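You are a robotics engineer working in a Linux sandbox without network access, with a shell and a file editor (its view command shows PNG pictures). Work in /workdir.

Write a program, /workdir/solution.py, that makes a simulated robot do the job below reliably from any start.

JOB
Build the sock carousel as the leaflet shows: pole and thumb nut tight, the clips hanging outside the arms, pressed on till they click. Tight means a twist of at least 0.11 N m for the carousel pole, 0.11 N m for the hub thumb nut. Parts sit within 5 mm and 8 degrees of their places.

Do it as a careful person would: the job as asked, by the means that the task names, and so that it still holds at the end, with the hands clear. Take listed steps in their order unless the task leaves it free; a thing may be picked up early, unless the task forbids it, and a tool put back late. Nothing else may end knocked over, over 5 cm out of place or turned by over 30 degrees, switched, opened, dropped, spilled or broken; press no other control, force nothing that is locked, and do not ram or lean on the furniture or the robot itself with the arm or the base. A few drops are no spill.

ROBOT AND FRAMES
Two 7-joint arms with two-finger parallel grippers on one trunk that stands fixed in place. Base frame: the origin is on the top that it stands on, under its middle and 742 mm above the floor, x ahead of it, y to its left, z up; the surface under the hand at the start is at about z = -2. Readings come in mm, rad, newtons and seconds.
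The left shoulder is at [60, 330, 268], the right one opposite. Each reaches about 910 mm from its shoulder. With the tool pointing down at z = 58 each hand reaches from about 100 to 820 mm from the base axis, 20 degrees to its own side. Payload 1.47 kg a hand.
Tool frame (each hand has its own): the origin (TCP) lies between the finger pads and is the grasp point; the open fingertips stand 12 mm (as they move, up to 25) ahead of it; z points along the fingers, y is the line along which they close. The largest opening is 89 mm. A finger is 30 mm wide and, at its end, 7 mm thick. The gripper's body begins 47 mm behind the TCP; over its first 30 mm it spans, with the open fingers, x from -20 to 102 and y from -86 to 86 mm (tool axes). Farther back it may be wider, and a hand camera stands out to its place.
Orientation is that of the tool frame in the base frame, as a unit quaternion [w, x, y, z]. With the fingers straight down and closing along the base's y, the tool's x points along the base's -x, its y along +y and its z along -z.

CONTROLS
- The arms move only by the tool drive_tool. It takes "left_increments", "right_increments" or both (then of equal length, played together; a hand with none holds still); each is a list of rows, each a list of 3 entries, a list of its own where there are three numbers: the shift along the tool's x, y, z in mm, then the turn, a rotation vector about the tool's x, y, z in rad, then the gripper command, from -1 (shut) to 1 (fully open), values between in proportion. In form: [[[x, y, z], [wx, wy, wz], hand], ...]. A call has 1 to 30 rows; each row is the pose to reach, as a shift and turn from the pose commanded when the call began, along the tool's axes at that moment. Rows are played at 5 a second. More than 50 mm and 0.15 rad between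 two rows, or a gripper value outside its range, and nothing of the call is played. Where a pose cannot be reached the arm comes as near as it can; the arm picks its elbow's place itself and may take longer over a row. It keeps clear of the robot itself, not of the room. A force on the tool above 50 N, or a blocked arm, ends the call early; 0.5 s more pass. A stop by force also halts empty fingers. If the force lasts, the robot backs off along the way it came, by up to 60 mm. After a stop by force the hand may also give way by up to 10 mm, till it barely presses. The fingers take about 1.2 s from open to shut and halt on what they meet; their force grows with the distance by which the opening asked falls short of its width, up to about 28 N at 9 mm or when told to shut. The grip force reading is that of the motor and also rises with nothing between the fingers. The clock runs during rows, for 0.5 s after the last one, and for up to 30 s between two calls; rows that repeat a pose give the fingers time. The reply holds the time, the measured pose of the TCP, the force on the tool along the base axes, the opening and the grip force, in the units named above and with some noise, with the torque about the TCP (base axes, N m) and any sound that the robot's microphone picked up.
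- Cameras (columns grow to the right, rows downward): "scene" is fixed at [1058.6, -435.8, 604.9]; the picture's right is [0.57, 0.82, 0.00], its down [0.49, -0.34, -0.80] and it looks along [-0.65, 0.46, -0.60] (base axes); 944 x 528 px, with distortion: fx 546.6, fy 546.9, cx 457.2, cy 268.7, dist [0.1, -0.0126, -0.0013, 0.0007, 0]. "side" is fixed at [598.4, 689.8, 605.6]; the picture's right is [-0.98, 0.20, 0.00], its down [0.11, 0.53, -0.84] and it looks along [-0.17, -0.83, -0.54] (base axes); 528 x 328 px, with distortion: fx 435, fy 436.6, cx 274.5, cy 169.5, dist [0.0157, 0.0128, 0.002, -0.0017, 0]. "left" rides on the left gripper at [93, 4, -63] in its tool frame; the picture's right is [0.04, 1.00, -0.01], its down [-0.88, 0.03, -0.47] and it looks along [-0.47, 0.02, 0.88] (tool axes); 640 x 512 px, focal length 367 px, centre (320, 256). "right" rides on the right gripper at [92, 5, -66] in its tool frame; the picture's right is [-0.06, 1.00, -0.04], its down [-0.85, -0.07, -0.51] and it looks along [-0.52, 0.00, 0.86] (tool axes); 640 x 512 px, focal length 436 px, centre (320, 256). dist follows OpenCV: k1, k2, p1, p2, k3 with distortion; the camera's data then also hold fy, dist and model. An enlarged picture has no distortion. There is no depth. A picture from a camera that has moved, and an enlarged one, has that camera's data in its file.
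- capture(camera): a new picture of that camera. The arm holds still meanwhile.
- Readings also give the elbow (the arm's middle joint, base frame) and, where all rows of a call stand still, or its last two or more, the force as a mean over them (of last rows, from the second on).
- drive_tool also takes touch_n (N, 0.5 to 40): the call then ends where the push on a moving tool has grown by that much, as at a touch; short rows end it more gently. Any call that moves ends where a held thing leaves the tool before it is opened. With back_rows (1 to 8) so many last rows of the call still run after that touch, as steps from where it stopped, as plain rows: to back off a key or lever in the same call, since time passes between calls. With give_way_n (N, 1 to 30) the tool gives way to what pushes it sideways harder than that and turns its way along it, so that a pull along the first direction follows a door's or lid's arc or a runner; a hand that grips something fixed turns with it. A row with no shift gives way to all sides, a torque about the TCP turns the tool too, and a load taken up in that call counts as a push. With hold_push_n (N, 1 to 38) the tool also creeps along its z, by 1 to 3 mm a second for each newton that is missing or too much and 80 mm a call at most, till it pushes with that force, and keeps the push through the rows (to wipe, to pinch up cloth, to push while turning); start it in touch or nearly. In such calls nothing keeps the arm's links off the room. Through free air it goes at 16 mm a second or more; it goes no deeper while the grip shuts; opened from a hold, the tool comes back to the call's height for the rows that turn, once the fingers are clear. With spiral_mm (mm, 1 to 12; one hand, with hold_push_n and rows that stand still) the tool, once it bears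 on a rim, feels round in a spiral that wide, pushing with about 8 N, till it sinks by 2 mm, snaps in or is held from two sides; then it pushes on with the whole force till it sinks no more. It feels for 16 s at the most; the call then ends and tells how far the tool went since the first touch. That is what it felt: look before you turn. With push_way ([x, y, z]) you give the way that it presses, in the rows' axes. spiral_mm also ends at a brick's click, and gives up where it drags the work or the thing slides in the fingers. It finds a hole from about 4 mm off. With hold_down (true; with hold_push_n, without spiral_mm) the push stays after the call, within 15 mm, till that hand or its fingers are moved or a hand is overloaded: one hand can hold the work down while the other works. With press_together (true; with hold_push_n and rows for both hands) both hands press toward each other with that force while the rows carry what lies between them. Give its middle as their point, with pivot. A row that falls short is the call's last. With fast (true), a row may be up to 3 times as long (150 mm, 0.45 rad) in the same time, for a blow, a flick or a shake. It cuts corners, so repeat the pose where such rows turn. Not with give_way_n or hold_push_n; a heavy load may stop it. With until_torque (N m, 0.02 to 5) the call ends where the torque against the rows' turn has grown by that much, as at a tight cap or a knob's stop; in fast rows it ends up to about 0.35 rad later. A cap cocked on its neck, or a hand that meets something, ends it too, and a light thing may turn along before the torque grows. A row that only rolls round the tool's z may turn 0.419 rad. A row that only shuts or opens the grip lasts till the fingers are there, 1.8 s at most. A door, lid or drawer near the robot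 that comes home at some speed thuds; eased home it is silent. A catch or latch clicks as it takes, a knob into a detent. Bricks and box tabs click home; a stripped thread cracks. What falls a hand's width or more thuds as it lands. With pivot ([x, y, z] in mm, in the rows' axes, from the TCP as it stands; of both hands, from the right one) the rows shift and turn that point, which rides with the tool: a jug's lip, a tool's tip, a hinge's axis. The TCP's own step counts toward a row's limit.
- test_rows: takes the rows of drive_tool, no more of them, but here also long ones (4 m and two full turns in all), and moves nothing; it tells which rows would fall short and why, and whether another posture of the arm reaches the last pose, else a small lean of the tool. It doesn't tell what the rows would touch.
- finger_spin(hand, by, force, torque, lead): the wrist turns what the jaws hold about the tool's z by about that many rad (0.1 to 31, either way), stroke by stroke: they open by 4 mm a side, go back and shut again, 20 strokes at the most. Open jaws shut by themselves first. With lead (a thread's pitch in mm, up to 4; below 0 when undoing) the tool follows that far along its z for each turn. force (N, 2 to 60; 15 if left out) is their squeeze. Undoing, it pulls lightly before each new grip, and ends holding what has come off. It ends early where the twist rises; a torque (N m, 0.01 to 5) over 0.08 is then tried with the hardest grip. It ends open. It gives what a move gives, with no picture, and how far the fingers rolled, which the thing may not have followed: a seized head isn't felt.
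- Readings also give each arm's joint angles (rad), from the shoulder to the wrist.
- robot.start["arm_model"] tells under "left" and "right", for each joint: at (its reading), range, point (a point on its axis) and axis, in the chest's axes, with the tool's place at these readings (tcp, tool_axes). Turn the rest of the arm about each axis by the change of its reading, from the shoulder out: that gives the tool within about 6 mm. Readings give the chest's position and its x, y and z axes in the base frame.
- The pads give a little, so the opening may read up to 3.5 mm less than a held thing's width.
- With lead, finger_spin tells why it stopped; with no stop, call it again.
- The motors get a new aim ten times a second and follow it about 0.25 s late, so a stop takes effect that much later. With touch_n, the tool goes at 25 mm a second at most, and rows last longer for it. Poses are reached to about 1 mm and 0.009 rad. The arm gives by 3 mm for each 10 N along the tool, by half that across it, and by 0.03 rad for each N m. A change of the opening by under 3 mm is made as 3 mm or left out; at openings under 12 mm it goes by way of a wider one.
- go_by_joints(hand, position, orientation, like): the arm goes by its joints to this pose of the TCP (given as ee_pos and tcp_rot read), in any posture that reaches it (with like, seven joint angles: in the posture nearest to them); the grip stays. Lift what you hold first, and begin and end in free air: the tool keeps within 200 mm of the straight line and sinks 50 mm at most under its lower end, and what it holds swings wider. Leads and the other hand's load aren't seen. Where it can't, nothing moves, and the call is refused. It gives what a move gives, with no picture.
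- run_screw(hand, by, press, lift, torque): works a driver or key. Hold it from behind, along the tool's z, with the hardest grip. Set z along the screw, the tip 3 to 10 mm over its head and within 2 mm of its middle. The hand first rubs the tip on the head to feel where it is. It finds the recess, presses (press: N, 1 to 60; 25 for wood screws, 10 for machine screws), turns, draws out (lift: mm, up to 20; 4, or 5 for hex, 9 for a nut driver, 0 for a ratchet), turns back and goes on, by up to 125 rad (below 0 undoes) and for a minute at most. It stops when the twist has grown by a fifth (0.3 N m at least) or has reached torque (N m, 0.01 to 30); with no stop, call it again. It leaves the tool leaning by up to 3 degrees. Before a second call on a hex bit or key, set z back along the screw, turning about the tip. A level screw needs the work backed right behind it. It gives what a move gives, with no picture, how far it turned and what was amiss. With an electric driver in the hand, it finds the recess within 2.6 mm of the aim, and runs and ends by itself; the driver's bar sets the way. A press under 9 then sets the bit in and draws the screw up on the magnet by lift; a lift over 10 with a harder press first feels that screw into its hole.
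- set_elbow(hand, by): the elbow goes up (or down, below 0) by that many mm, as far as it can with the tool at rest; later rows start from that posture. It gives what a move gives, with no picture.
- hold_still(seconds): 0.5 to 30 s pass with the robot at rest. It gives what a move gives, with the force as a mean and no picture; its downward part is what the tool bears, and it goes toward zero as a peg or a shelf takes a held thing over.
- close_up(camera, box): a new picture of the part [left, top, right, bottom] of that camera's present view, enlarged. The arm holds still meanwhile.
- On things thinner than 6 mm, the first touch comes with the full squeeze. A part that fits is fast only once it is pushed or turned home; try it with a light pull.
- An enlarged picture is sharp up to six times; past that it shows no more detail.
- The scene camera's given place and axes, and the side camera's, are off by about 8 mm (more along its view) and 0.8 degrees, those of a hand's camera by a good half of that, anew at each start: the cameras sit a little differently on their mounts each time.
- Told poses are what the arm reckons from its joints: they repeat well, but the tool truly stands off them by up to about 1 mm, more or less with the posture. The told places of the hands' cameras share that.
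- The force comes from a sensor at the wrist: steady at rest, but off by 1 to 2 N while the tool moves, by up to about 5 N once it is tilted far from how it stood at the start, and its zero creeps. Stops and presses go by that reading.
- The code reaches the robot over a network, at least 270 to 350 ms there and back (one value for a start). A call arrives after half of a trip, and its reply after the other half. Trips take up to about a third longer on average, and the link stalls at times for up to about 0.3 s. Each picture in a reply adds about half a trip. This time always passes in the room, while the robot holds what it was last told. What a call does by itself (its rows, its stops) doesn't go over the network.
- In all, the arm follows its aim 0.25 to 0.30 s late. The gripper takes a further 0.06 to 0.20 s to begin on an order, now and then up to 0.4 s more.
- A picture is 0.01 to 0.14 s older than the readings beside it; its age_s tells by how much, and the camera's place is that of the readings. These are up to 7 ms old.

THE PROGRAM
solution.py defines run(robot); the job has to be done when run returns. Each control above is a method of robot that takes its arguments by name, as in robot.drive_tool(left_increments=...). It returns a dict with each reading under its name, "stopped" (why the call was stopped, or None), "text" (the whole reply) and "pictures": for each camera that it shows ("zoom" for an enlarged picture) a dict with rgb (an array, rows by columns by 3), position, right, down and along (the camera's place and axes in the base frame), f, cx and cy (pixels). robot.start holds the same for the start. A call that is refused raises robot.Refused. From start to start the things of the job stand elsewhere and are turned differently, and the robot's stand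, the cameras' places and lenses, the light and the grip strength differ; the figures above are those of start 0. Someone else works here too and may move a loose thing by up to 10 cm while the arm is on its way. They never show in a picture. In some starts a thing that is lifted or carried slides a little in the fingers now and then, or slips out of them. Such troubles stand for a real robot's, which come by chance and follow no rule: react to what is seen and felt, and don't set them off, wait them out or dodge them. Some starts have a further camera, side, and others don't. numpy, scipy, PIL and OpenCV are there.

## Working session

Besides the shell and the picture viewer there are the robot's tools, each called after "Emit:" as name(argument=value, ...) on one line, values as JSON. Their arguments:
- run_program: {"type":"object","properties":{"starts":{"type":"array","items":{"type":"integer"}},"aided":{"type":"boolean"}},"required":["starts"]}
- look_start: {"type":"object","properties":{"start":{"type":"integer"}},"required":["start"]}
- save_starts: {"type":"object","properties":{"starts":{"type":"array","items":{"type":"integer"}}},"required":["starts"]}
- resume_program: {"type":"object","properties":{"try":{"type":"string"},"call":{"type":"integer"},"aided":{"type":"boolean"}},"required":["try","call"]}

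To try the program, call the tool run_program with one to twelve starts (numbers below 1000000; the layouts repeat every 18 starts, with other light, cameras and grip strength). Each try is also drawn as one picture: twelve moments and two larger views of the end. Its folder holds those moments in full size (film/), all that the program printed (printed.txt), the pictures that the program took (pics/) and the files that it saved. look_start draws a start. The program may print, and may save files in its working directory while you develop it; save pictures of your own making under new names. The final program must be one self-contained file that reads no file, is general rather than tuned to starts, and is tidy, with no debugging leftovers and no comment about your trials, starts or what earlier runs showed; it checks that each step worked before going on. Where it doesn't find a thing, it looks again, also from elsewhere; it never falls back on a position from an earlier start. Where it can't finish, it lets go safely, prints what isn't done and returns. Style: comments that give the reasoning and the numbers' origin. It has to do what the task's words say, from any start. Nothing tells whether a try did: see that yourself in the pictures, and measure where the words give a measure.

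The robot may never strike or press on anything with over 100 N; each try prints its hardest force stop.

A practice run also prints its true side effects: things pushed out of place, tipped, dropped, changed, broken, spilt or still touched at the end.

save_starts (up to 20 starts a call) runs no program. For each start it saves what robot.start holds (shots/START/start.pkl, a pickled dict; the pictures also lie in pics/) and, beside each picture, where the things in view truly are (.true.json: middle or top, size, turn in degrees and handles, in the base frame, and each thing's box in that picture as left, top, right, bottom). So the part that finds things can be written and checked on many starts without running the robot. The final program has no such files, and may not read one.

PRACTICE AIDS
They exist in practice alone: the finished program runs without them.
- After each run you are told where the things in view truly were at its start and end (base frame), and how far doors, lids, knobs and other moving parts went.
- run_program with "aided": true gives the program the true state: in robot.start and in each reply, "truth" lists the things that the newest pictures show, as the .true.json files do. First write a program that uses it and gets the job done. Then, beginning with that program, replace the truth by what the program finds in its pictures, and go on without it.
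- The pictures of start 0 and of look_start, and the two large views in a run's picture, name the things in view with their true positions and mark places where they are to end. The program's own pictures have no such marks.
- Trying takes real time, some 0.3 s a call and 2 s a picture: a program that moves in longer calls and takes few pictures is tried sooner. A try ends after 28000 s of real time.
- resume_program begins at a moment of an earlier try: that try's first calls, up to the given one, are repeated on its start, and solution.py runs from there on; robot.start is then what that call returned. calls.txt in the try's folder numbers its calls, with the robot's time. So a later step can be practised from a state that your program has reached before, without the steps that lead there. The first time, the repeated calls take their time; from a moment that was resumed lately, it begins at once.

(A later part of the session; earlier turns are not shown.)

View /workdir/dev/m1.png

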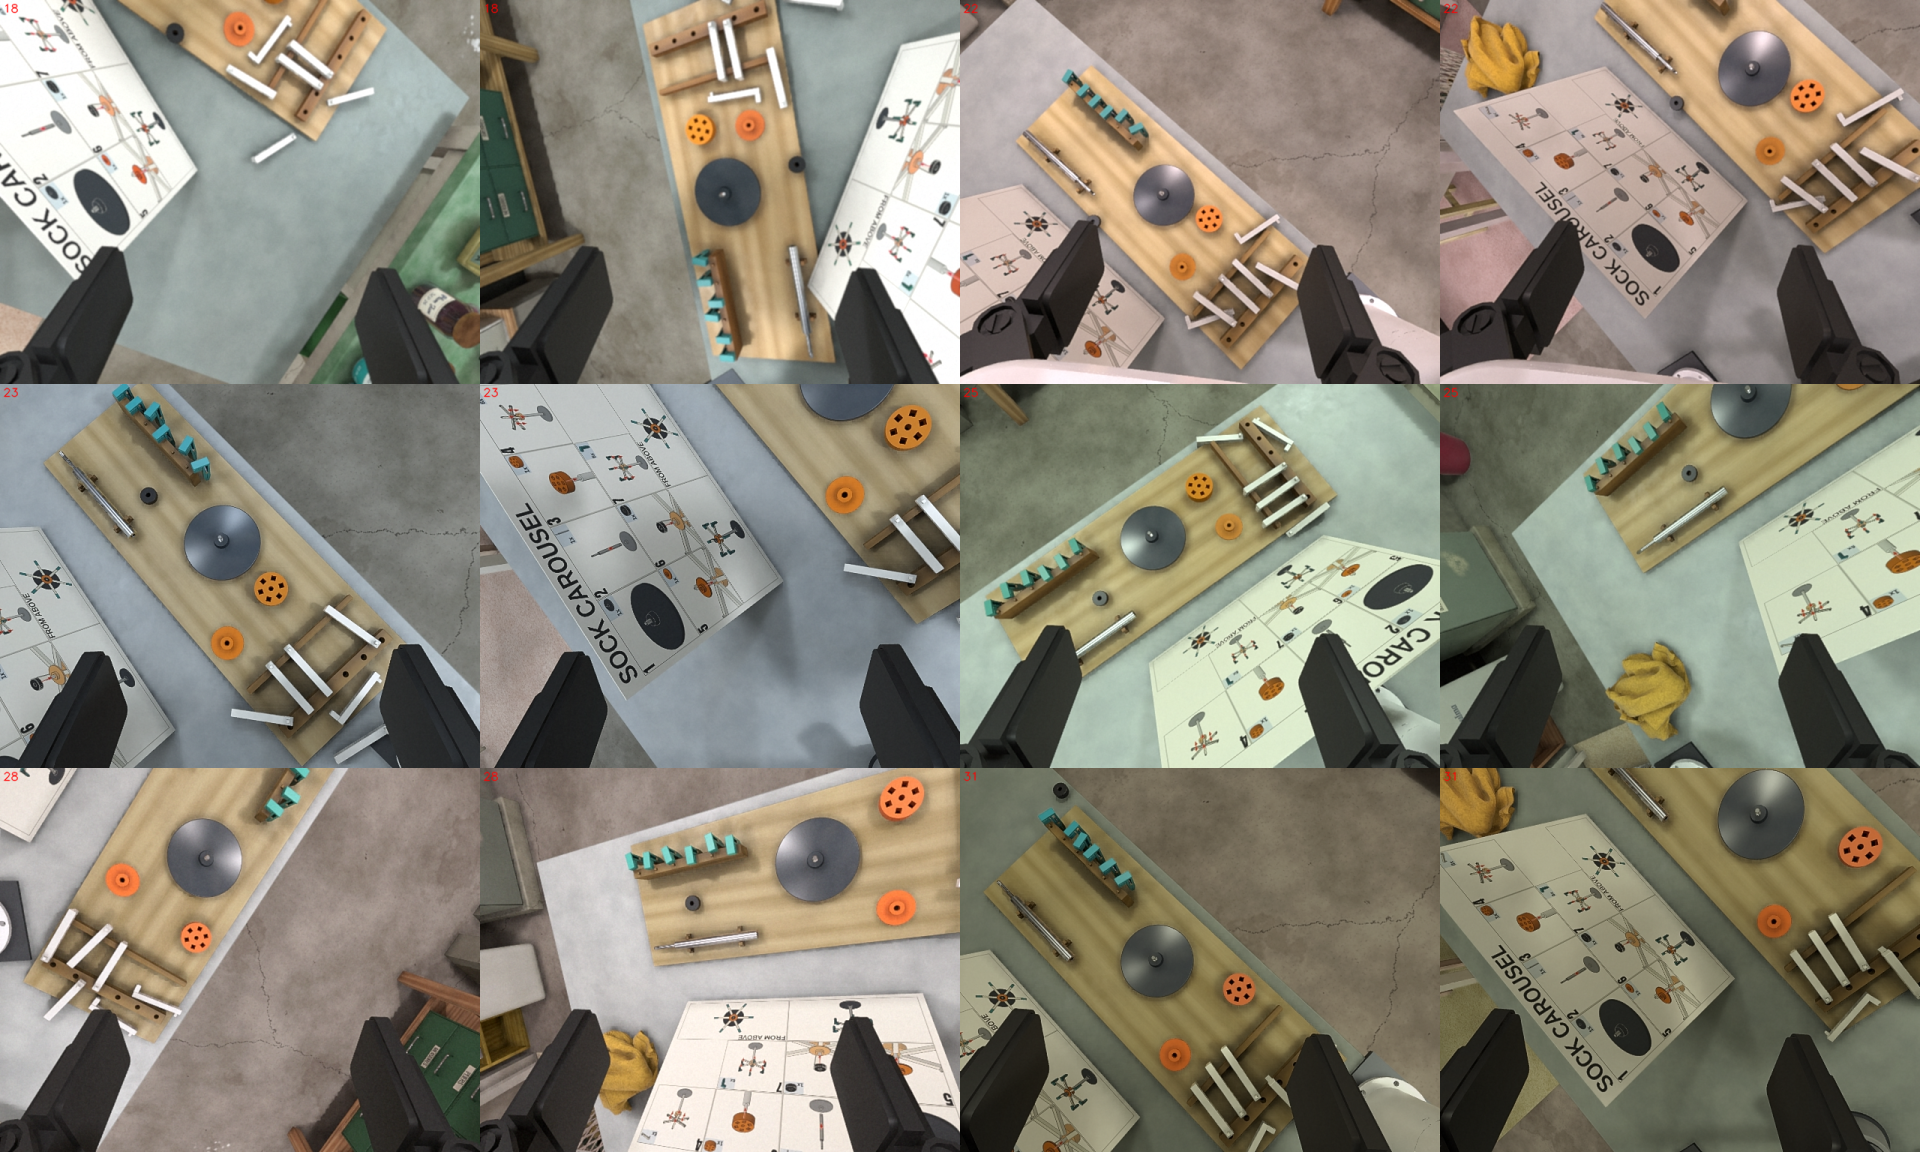

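```bash
cd /workdir && ls -la . src dev exp && wc -l src/* && cat mk.sh
```

```text
.:
total 100
drwxr-xr-x 10 agent agent  4096 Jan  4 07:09 .
drwxr-xr-x 22 root  root   4096 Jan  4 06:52 ..
drwxr-xr-x  2 agent agent  4096 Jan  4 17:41 __pycache__
drwxr-xr-x  2 agent agent  4096 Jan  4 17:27 dev
drwxr-xr-x  2 agent agent  4096 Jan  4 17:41 exp
-rwxr-xr-x  1 agent agent   608 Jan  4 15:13 mk.sh
drwxr-xr-x  2 agent agent  4096 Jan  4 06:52 pics
drwxr-xr-x 30 agent agent  4096 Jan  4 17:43 runs
drwxr-xr-x 20 agent agent  4096 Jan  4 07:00 shots
-rw-r--r--  1 agent agent 52433 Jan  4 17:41 solution.py
drwxr-xr-x  2 agent agent  4096 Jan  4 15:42 src
drwxr-xr-x  3 agent agent  4096 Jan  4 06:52 start0

dev:
total 7256
drwxr-xr-x  2 agent agent    4096 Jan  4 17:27 .
drwxr-xr-x 10 agent agent    4096 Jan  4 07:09 ..
-rw-r--r--  1 agent agent     504 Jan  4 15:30 base16.pkl
-rw-r--r--  1 agent agent     504 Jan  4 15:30 base3.pkl
-rw-r--r--  1 agent agent     573 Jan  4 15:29 cal16.pkl
-rw-r--r--  1 agent agent     573 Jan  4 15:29 cal3.pkl
-rw-r--r--  1 agent agent 1755494 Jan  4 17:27 clipside.png
-rw-r--r--  1 agent agent    4045 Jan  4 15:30 dims.py
-rw-r--r--  1 agent agent    3143 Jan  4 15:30 dims2.py
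-rw-r--r--  1 agent agent    1586 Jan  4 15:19 lib.py
-rw-r--r--  1 agent agent 3355877 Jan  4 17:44 m1.png
-rw-r--r--  1 agent agent 2259392 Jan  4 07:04 m2.png
-rw-r--r--  1 agent agent     487 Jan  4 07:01 montage.py
-rw-r--r--  1 agent agent    1223 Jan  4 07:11 ov_arm.py
-rw-r--r--  1 agent agent     500 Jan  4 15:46 showlog.py
-rw-r--r--  1 agent agent     912 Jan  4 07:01 truths.py

exp:
total 88
drwxr-xr-x  2 agent agent 4096 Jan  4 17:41 .
drwxr-xr-x 10 agent agent 4096 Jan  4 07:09 ..
-rw-r--r--  1 agent agent 2240 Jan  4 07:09 base0.py
-rw-r--r--  1 agent agent  498 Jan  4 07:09 base1.py
-rw-r--r--  1 agent agent  355 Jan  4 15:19 base2.py
-rw-r--r--  1 agent agent 8960 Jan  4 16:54 base3.py
-rw-r--r--  1 agent agent 1662 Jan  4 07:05 e1.py
-rw-r--r--  1 agent agent 2019 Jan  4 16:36 e10.py
-rw-r--r--  1 agent agent 2107 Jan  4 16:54 e11.py
-rw-r--r--  1 agent agent 1636 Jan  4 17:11 e12.py
-rw-r--r--  1 agent agent 1132 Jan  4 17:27 e13.py
-rw-r--r--  1 agent agent  956 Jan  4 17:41 e14.py
-rw-r--r--  1 agent agent 1281 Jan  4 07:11 e2.py
-rw-r--r--  1 agent agent 1036 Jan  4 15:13 e3.py
-rw-r--r--  1 agent agent 2223 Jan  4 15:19 e4.py
-rw-r--r--  1 agent agent 1347 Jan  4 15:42 e5.py
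-rw-r--r--  1 agent agent 1088 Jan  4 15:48 e6.py
-rw-r--r--  1 agent agent 1427 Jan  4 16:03 e7.py
-rw-r--r--  1 agent agent  479 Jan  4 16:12 e8.py
-rw-r--r--  1 agent agent 1623 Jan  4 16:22 e9.py

src:
total 76
drwxr-xr-x  2 agent agent  4096 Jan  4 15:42 .
drwxr-xr-x 10 agent agent  4096 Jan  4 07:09 ..
-rw-r--r--  1 agent agent  2235 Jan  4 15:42 a_geom.py
-rw-r--r--  1 agent agent  4648 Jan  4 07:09 b_solids.py
-rw-r--r--  1 agent agent  7217 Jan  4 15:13 c_kin.py
-rw-r--r--  1 agent agent  3095 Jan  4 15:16 d_view.py
-rw-r--r--  1 agent agent  9714 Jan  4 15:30 e_fit.py
-rw-r--r--  1 agent agent  5811 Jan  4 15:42 f_parts.py
-rw-r--r--  1 agent agent  1847 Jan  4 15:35 g_scene.py
-rw-r--r--  1 agent agent 12867 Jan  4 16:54 h_hand.py
-rw-r--r--  1 agent agent  3292 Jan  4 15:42 i_grasp.py
   96 src/a_geom.py
  100 src/b_solids.py
  137 src/c_kin.py
   70 src/d_view.py
  174 src/e_fit.py
  115 src/f_parts.py
   40 src/g_scene.py
  258 src/h_hand.py
   61 src/i_grasp.py
 1051 total
#!/bin/sh
# usage: mk.sh SECONDS files...   (practice build with a wall-clock watchdog)
S=$1; shift
cat "$@" > /workdir/solution.py
cat >> /workdir/solution.py <<EOT


_run = run
def run(robot):
    import threading, os, sys, _thread, time, faulthandler
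    def dog():
        time.sleep($S); print('WATCHDOG', flush=True); _thread.interrupt_main()
        time.sleep(60); os._exit(1)
    threading.Thread(target=dog, daemon=True).start()
    try:
        _run(robot)
    except KeyboardInterrupt:
        import traceback; traceback.print_exc(file=sys.stdout)
EOT
python3 -m py_compile /workdir/solution.py
```

```bash
cd /workdir && cat src/a_geom.py src/b_solids.py src/c_kin.py src/d_view.py
```

```text
import itertools
from collections import namedtuple

import cv2
import numpy as np
from scipy import ndimage
from scipy.optimize import least_squares
from scipy.spatial.transform import Rotation

# --------------------------------------------------------------------------
# Geometry. Poses are 4 x 4 matrices in the base frame; mm and rad throughout.
# --------------------------------------------------------------------------

EX, EY, EZ = np.eye(3)
DEG = np.pi / 180


def unit(v):
    v = np.asarray(v, float)
    return v / np.maximum(np.linalg.norm(v, axis=-1, keepdims=True), 1e-12)


def norm(v):
    return np.linalg.norm(v, axis=-1)


def rot(vec):
    return cv2.Rodrigues(np.asarray(vec, float))[0]


def rotvec(R):
    return Rotation.from_matrix(R).as_rotvec()


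def pose(R=None, p=(0, 0, 0)):
    T = np.eye(4)
    if R is not None:
        T[:3, :3] = R
    T[:3, 3] = p
    return T


def shift(x=0.0, y=0.0, z=0.0):
    return pose(None, (x, y, z))


def turn(axis, angle):
    return pose(rot(np.asarray(axis, float) * angle))


def inv(T):
    return pose(T[:3, :3].T, -T[:3, :3].T @ T[:3, 3])


def apply(T, points):
    return np.asarray(points, float) @ T[:3, :3].T + T[:3, 3]


def frame(p, z, x):
    """The pose at p with this z axis and its x axis as near to x as can be."""
    z = unit(z)
    y = np.cross(z, x)
    if norm(y) < 1e-6:
        y = np.cross(z, np.roll(x, 1) + 0.1)
    y = unit(y)
    return pose(np.column_stack([np.cross(y, z), y, z]), p)


def heading(angle, elevation=0.0):
    return np.array([np.cos(angle) * np.cos(elevation),
                     np.sin(angle) * np.cos(elevation), np.sin(elevation)])


def azimuth(v):
    return np.arctan2(v[1], v[0])


def wrap(angle, period=2 * np.pi):
    return (angle + period / 2) % period - period / 2


def apart(A, B):
    """Distance and angle between two poses."""
    return norm(A[:3, 3] - B[:3, 3]), norm(rotvec(A[:3, :3].T @ B[:3, :3]))


def between(A, B, t):
    w = rotvec(A[:3, :3].T @ B[:3, :3])
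    return pose(A[:3, :3] @ rot(w * t), A[:3, 3] + t * (B[:3, 3] - A[:3, 3]))


def nudged(T, step):
    """T after a small shift (step[:3]) and turn (step[3:6]) in its own axes."""
    return T @ pose(rot(step[3:6]), step[:3])


# --------------------------------------------------------------------------
# Solids: boxes and cylinders stand for every part, fixture and gripper, both
# for keeping clear of them and for matching their edges in the pictures.
# --------------------------------------------------------------------------

class Solid:
    """A box, or a cylinder round its z axis, with rounded edges. A hole has no bulk: only its rims are seen."""

    def __init__(self, T, half, round_=False, fillet=0.0, hole=False):
        self.T, self.half = T, np.asarray(half, float)
        self.round, self.fillet, self.hole = round_, fillet, hole
        reach = np.abs(T[:3, :3]) @ self.half
        self.low, self.high = T[:3, 3] - reach, T[:3, 3] + reach

    def placed(self, T):
        return Solid(T @ self.T, self.half, self.round, self.fillet, self.hole)

    def scaled(self, s):
        return Solid(pose(self.T[:3, :3], self.T[:3, 3] * s), self.half * s, self.round, self.fillet * s, self.hole)

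    def distance(self, points):
        """Signed distance of points from the surface."""
        p = np.abs((points - self.T[:3, 3]) @ self.T[:3, :3])
        if self.round:
            d = np.stack([np.hypot(p[..., 0], p[..., 1]), p[..., 2]], -1) - self.half[1:]
        else:
            d = p - self.half
        return norm(np.maximum(d, 0)) + np.minimum(d.max(-1), 0)

    def hides(self, points, eye, grow=0.0):
        """Which of the lines of sight from the points to the eye pass through the solid."""
        R, half = self.T[:3, :3], np.maximum(self.half + grow, 0.01)
        start, way = (points - self.T[:3, 3]) @ R, (eye - points) @ R
        way = np.where(np.abs(way) < 1e-9, 1e-9, way)
        a, b = (-half - start) / way, (half - start) / way
        enter, leave = np.minimum(a, b).max(1), np.maximum(a, b).min(1)
        if self.round:
            qa = (way[:, :2] ** 2).sum(1)
            qb = (way[:, :2] * start[:, :2]).sum(1)
            root = np.sqrt(np.maximum(qb ** 2 - qa * ((start[:, :2] ** 2).sum(1) - half[0] ** 2), 0))
            enter, leave = np.maximum(enter, (-qb - root) / qa), np.minimum(leave, (-qb + root) / qa)
        return np.maximum(enter, 0) < np.minimum(leave, 1)

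    def balls(self, largest, spacing=1.5):
        """Balls (x, y, z, radius) that line the surface from inside."""
        r = min(largest, self.half.min())
        core = self.half - r
        ticks = [np.linspace(-c, c, int(np.ceil(2 * c / (spacing * r) - 1e-6)) + 1) for c in core]
        p = np.stack(np.meshgrid(*ticks, indexing="ij"), -1).reshape(-1, 3)
        p = p[(np.abs(p) > core - 1e-6).any(1)]
        if self.round:
            p[:, :2] *= (np.abs(p[:, :2]).max(1) / np.maximum(norm(p[:, :2]), 1e-9))[:, None]
        return np.column_stack([apply(self.T, p), np.full(len(p), r)])


def box(x, y, z, fillet=0.0, hole=False):
    """A box from three spans, each (from, to) or a width centred on zero."""
    spans = np.array([sorted(s) if np.ndim(s) else (-s / 2, s / 2) for s in (x, y, z)], float)
    return Solid(shift(*spans.mean(1)), np.diff(spans)[:, 0] / 2, False, fillet, hole)


def rod(diameter, z, fillet=0.0, hole=False):
    return Solid(shift(z=np.mean(z)), (diameter / 2, diameter / 2, abs(z[1] - z[0]) / 2), True, fillet, hole)


def placed(solids, T):
    return [s.placed(T) for s in solids if not s.hole]


def carried(balls, poses):
    """The balls (n, 4) at each of the poses (m, 4, 4), as (m, n, 4)."""
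    poses = np.asarray(poses)
    out = np.empty((len(poses), len(balls), 4))
    out[..., :3] = balls[:, :3] @ poses[:, :3, :3].transpose(0, 2, 1) + poses[:, None, :3, 3]
    out[..., 3] = balls[:, 3]
    return out


def room(balls, solids, enough=20.0):
    """For each set of balls in (m, n, 4): its least distance from the solids, capped at enough."""
    least = np.full(len(balls), float(enough))
    if balls.size == 0:
        return least
    centre, radius = balls[..., :3], balls[..., 3]
    low = (centre - radius[..., None]).min(1) - enough
    high = (centre + radius[..., None]).max(1) + enough
    for s in solids:
        near = np.flatnonzero(((low < s.high) & (high > s.low)).all(1))
        if len(near):
            least[near] = np.minimum(least[near], (s.distance(centre[near]) - radius[near]).min(1))
    return least


def room_between(a, b):
    """Least distance between the balls a (m, n, 4) and b (m or 1, k, 4), for each of the m."""
    pa, pb = a[..., :3], b[..., :3]
    square = (pa ** 2).sum(-1)[:, :, None] + (pb ** 2).sum(-1)[:, None] - 2 * pa @ pb.transpose(0, 2, 1)
    return (np.sqrt(np.maximum(square, 0)) - a[:, :, None, 3] - b[:, None, :, 3]).min((1, 2))


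# --------------------------------------------------------------------------
# The robot's own shape and kinematics.
# --------------------------------------------------------------------------

FULL_GAP = 89.0

# Balls round the links of an arm that stands straight up (all joints zero),
# from its shoulder: (joints before it, x, y, z, radius), sized from pictures.
LINK_BALLS = np.array([
    (0, 0, 0, -265, 66), (0, 0, 0, -215, 50), (0, 0, 0, -170, 50), (0, 0, 0, -125, 50),
    (1, 0, 0, -70, 54), (1, 0, 20, 0, 52), (1, 0, -45, 0, 54),
    (2, 0, -40, 65, 52), (2, 0, -15, 125, 54),
    (3, 0, 0, 185, 49), (3, 25, -15, 240, 54), (3, 52, -45, 293, 52), (4, 52, 25, 293, 48),
    (4, 15, 20, 350, 50), (4, -25, 5, 405, 50),
    (5, -25, 0, 460, 44), (5, -25, 0, 515, 44), (5, -25, 35, 575, 40), (5, -25, 45, 635, 42),
    (6, -30, -15, 635, 44), (6, -101, 0, 610, 44), (6, -101, 0, 665, 44), (7, -101, 0, 720, 43)], float)


def tip_reach(gap):
    """How far the fingertips stand ahead of the TCP. The fingers swing on 55 mm
    links: 12 mm when open, and the full 25 mm at an opening of 18 mm."""
    return np.sqrt(55.0 ** 2 - (gap / 2 - 9.0) ** 2) - 29.9


def finger_solids(gap):
    tip, y = tip_reach(gap), gap / 2
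    solids = []
    for side in (-1, 1):
        solids += [box(31, (side * y, side * (y + 7)), (tip - 40, tip), 1.5),
                   box(15, (side * (y + 6), side * (y + 12)), (tip - 40, tip - 8)),
                   box(31, (side * (y + 1), side * (y + 22)), (tip - 56, tip - 38)),
                   box(31, (side * (y + 10), side * (y + 36)), (tip - 72, tip - 46)),
                   box(16, (side * 20, side * (54 + 0.36 * gap)), (-92, tip - 60))]
    return solids


def palm_solids(camera):
    """The gripper's body and, round the given place of its lens, the camera with its bracket."""
    return [box(52, 100, (-80, -47)), box(72, 98, (-135, -75)), box((-55, -30), 33, (-119, -80)),
            box(28, 28, (-28, 2)).placed(camera), box((10, 68), 12, (-28, -14)).placed(camera @ turn(EZ, np.pi / 2))]


class Chain:
    """One arm's kinematics, from the joint axes that the robot tells at the start."""

    def __init__(self, model, chest):
        self.lo, self.hi = np.array(model["range"]).T
        self.point, self.axis = apply(chest, model["point"]), unit(np.array(model["axis"]) @ chest[:3, :3].T)
        x, _, z = np.array(model["tool_axes"])
        self.tool = chest @ frame(model["tcp"], z, x)
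        # Refer everything to the posture with all joints at zero.
        G = self.links(-np.array([model["at"]]))[0]
        self.point = np.array([apply(G[i], self.point[i]) for i in range(7)])
        self.axis = np.array([G[i, :3, :3] @ self.axis[i] for i in range(7)])
        self.tool = G[7] @ self.tool
        self.shoulder = self.point[0]

    def links(self, Q):
        """For postures (m, 7): how the stand and each of the seven links are displaced, (m, 8, 4, 4)."""
        K = np.cross(np.eye(3)[None], self.axis[:, None])
        R = np.eye(3) + np.sin(Q)[..., None, None] * K + (1 - np.cos(Q))[..., None, None] * (K @ K)
        G = np.tile(np.eye(4), (len(Q), 8, 1, 1))
        G[:, 1:, :3, :3] = R
        G[:, 1:, :3, 3] = self.point - (R @ self.point[..., None])[..., 0]
        for i in range(2, 8):
            G[:, i] = G[:, i - 1] @ G[:, i]
        return G

    def tcp(self, Q):
        return self.links(np.atleast_2d(Q))[:, 7] @ self.tool

    def balls(self, Q):
        G = self.links(np.atleast_2d(Q))[:, LINK_BALLS[:, 0].astype(int)]
        out = np.empty(G.shape[:2] + (4,))
        out[..., :3] = (G[..., :3, :3] @ (LINK_BALLS[:, 1:4] + self.shoulder)[..., None])[..., 0] + G[..., :3, 3]
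        out[..., 3] = LINK_BALLS[:, 4]
        return out

    def solve(self, goals, Q, relax=0.0, steps=24, margin=0.1):
        """Damped least squares from the postures Q to the tool poses. With relax, the spare freedom
        draws the elbow up. Returns the postures and which of them reach, off the joints' stops."""
        Q = np.array(Q, float)
        for step in range(steps):
            G = self.links(Q)
            T = G[:, 7] @ self.tool
            # A length of 300 mm counts like one radian.
            error = np.hstack([(goals[..., :3, 3] - T[:, :3, 3]) / 300,
                               rotvec(goals[..., :3, :3] @ T[:, :3, :3].transpose(0, 2, 1))])
            if step == steps - 1 or (not relax and np.abs(error).max() < 2e-4):
                break
            axes = (G[:, :7, :3, :3] @ self.axis[..., None])[..., 0]
            points = (G[:, :7, :3, :3] @ self.point[..., None])[..., 0] + G[:, :7, :3, 3]
            Jt = np.concatenate([np.cross(axes, T[:, None, :3, 3] - points) / 300, axes], 2)
            J = Jt.transpose(0, 2, 1)
            wish = np.zeros_like(Q)
            if relax and step < steps - 6:
                wish = relax * (np.clip(Q, self.lo + 0.45, self.hi - 0.45) - Q) * 3
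                wish[:, 2] -= relax * Q[:, 2]
            rest = error[..., None] - J @ wish[..., None]
            move = wish + (Jt @ np.linalg.solve(J @ Jt + 4e-4 * np.eye(6), rest))[..., 0]
            Q += move / np.maximum(np.abs(move).max(1, keepdims=True) / 0.6, 1)
            if relax:
                Q[:, ::2] = wrap(Q[:, ::2])
            Q[:, 1::2] = np.clip(Q[:, 1::2], self.lo[1::2], self.hi[1::2])
            # The elbow is straight at 0.4 rad; stay on the bent side of that.
            Q[:, 3] = np.maximum(Q[:, 3], 0.62)
        inside = ((Q > self.lo + margin) & (Q < self.hi - margin)).all(1)
        return Q, inside & (np.abs(error).max(1) < 2e-3)

    def postures(self, goals):
        """For each of the tool poses: the postures that reach it, the most comfortable first."""
        goals = np.asarray(goals)
        seeds = np.array([(0, 0, 0, 1.7, 0, 1.3, 0), (0, 0, 0, 1.7, 1.5, 1.3, 0), (0, 0, 0, 1.7, -1.5, 1.3, 0),
                          (0, 0, 0, 1.7, 0, -0.8, 0), (0.9, 0, -0.9, 1.9, 0, 1.3, 0), (-0.9, 0, 0.9, 1.9, 0, 1.3, 0)])
        wrist = goals[:, :3, 3] - 247 * goals[:, :3, 2] - self.shoulder
        Q = np.tile(seeds, (len(goals), 1, 1))
        Q[..., 0] += (np.arctan2(wrist[:, 1], wrist[:, 0]) * self.axis[0, 2])[:, None]
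        Q, goal = Q.reshape(-1, 7), np.repeat(goals, len(seeds), 0)
        roll = self.tcp(Q)[:, :3, :3].transpose(0, 2, 1) @ goal[:, :3, :3]
        Q[:, 6] = np.arctan2(roll[:, 1, 0] - roll[:, 0, 1], roll[:, 0, 0] + roll[:, 1, 1]) * self.axis[6, 2]
        Q, good = self.solve(goal, Q, relax=0.15)
        found = []
        for some, ok in zip(Q.reshape(len(goals), -1, 7), good.reshape(len(goals), -1)):
            distinct = []
            for q in sorted(some[ok], key=self.strain):
                if all(np.abs(q - other).max() > 0.25 for other in distinct):
                    distinct.append(q)
            found.append(distinct)
        return found

    def strain(self, q):
        """How poor a posture is: near a stop, elbow swung out, elbow or wrist nearly straight."""
        near_stop = np.maximum(0.5 - np.minimum(q - self.lo, self.hi - q), 0)
        return (8 * (near_stop ** 2).sum() + 0.3 * q[2] ** 2 + 0.05 * q[4] ** 2
                + 4 * max(1.0 - q[3], 0) ** 2 + 4 * max(0.45 - abs(q[5]), 0) ** 2)


# --------------------------------------------------------------------------
# Pictures.
# --------------------------------------------------------------------------

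class View:
    """A picture, freed of distortion, with its camera. fix corrects the camera's given place."""

    def __init__(self, picture, camera, fix=None, blockers=()):
        self.camera, self.blockers = camera, list(blockers)
        self.f, self.centre = picture["f"], np.array([picture["cx"], picture["cy"]])
        self.rgb = np.ascontiguousarray(picture["rgb"], np.uint8)
        if picture.get("dist") is not None:
            K = np.array([[self.f, 0, self.centre[0]], [0, self.f, self.centre[1]], [0, 0, 1]])
            lens = K.copy()
            lens[1, 1] = picture.get("fy", self.f)
            self.rgb = cv2.undistort(self.rgb, lens, np.asarray(picture["dist"], float), None, K)
        self.size = np.array(self.rgb.shape[1::-1])
        self.told = frame(picture["position"], picture["along"], picture["right"])
        self.T = self.told if fix is None else self.told @ fix
        self.levels = {}

    @property
    def eye(self):
        return self.T[:3, 3]

    def project(self, points):
        p = (np.asarray(points, float) - self.eye) @ self.T[:3, :3]
        return p[..., :2] / np.maximum(p[..., 2:], 1.0) * self.f + self.centre

    def px_per_mm(self, point):
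        return self.f / max((point - self.eye) @ self.T[:3, 2], 20.0)

    def ray(self, pixels):
        p = (np.asarray(pixels, float) - self.centre) / self.f
        return unit(p @ self.T[:3, :2].T + self.T[:3, 2])

    def on_level(self, pixels, z):
        ray = self.ray(pixels)
        return self.eye + ray * (z - self.eye[2]) / np.minimum(ray[..., 2:], -1e-3)

    def contains(self, pixels, border=0):
        return ((pixels >= border) & (pixels < self.size - 1 - border)).all(-1)

    def shows(self, points, others=(), border=0):
        """Which points lie in the picture with no gripper or other solid in front."""
        points = np.atleast_2d(points)
        return self.contains(self.project(points), border) & ~hidden(points, self.eye, [*self.blockers, *others], 0.8)

    def sample(self, pixels, level=0):
        """Colours at the pixels (n, m, 2), from the picture halved that many times."""
        if level not in self.levels:
            image = self.rgb
            for _ in range(level):
                image = cv2.pyrDown(image)
            self.levels[level] = cv2.GaussianBlur(image.astype(np.uint16) * 256, (0, 0), 0.8)
        where = (pixels / 2 ** level).astype(np.float32)
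        colours = cv2.remap(self.levels[level], where, None, cv2.INTER_LINEAR, borderMode=cv2.BORDER_REPLICATE)
        return colours.astype(np.float32) / 256


def hidden(points, eye, solids, grow=0.0):
    out = np.zeros(len(points), bool)
    if len(points):
        low, high = np.minimum(points.min(0), eye), np.maximum(points.max(0), eye)
        for s in solids:
            if not s.hole and (s.low < high).all() and (s.high > low).all():
                out |= s.hides(points, eye, grow)
    return out
```

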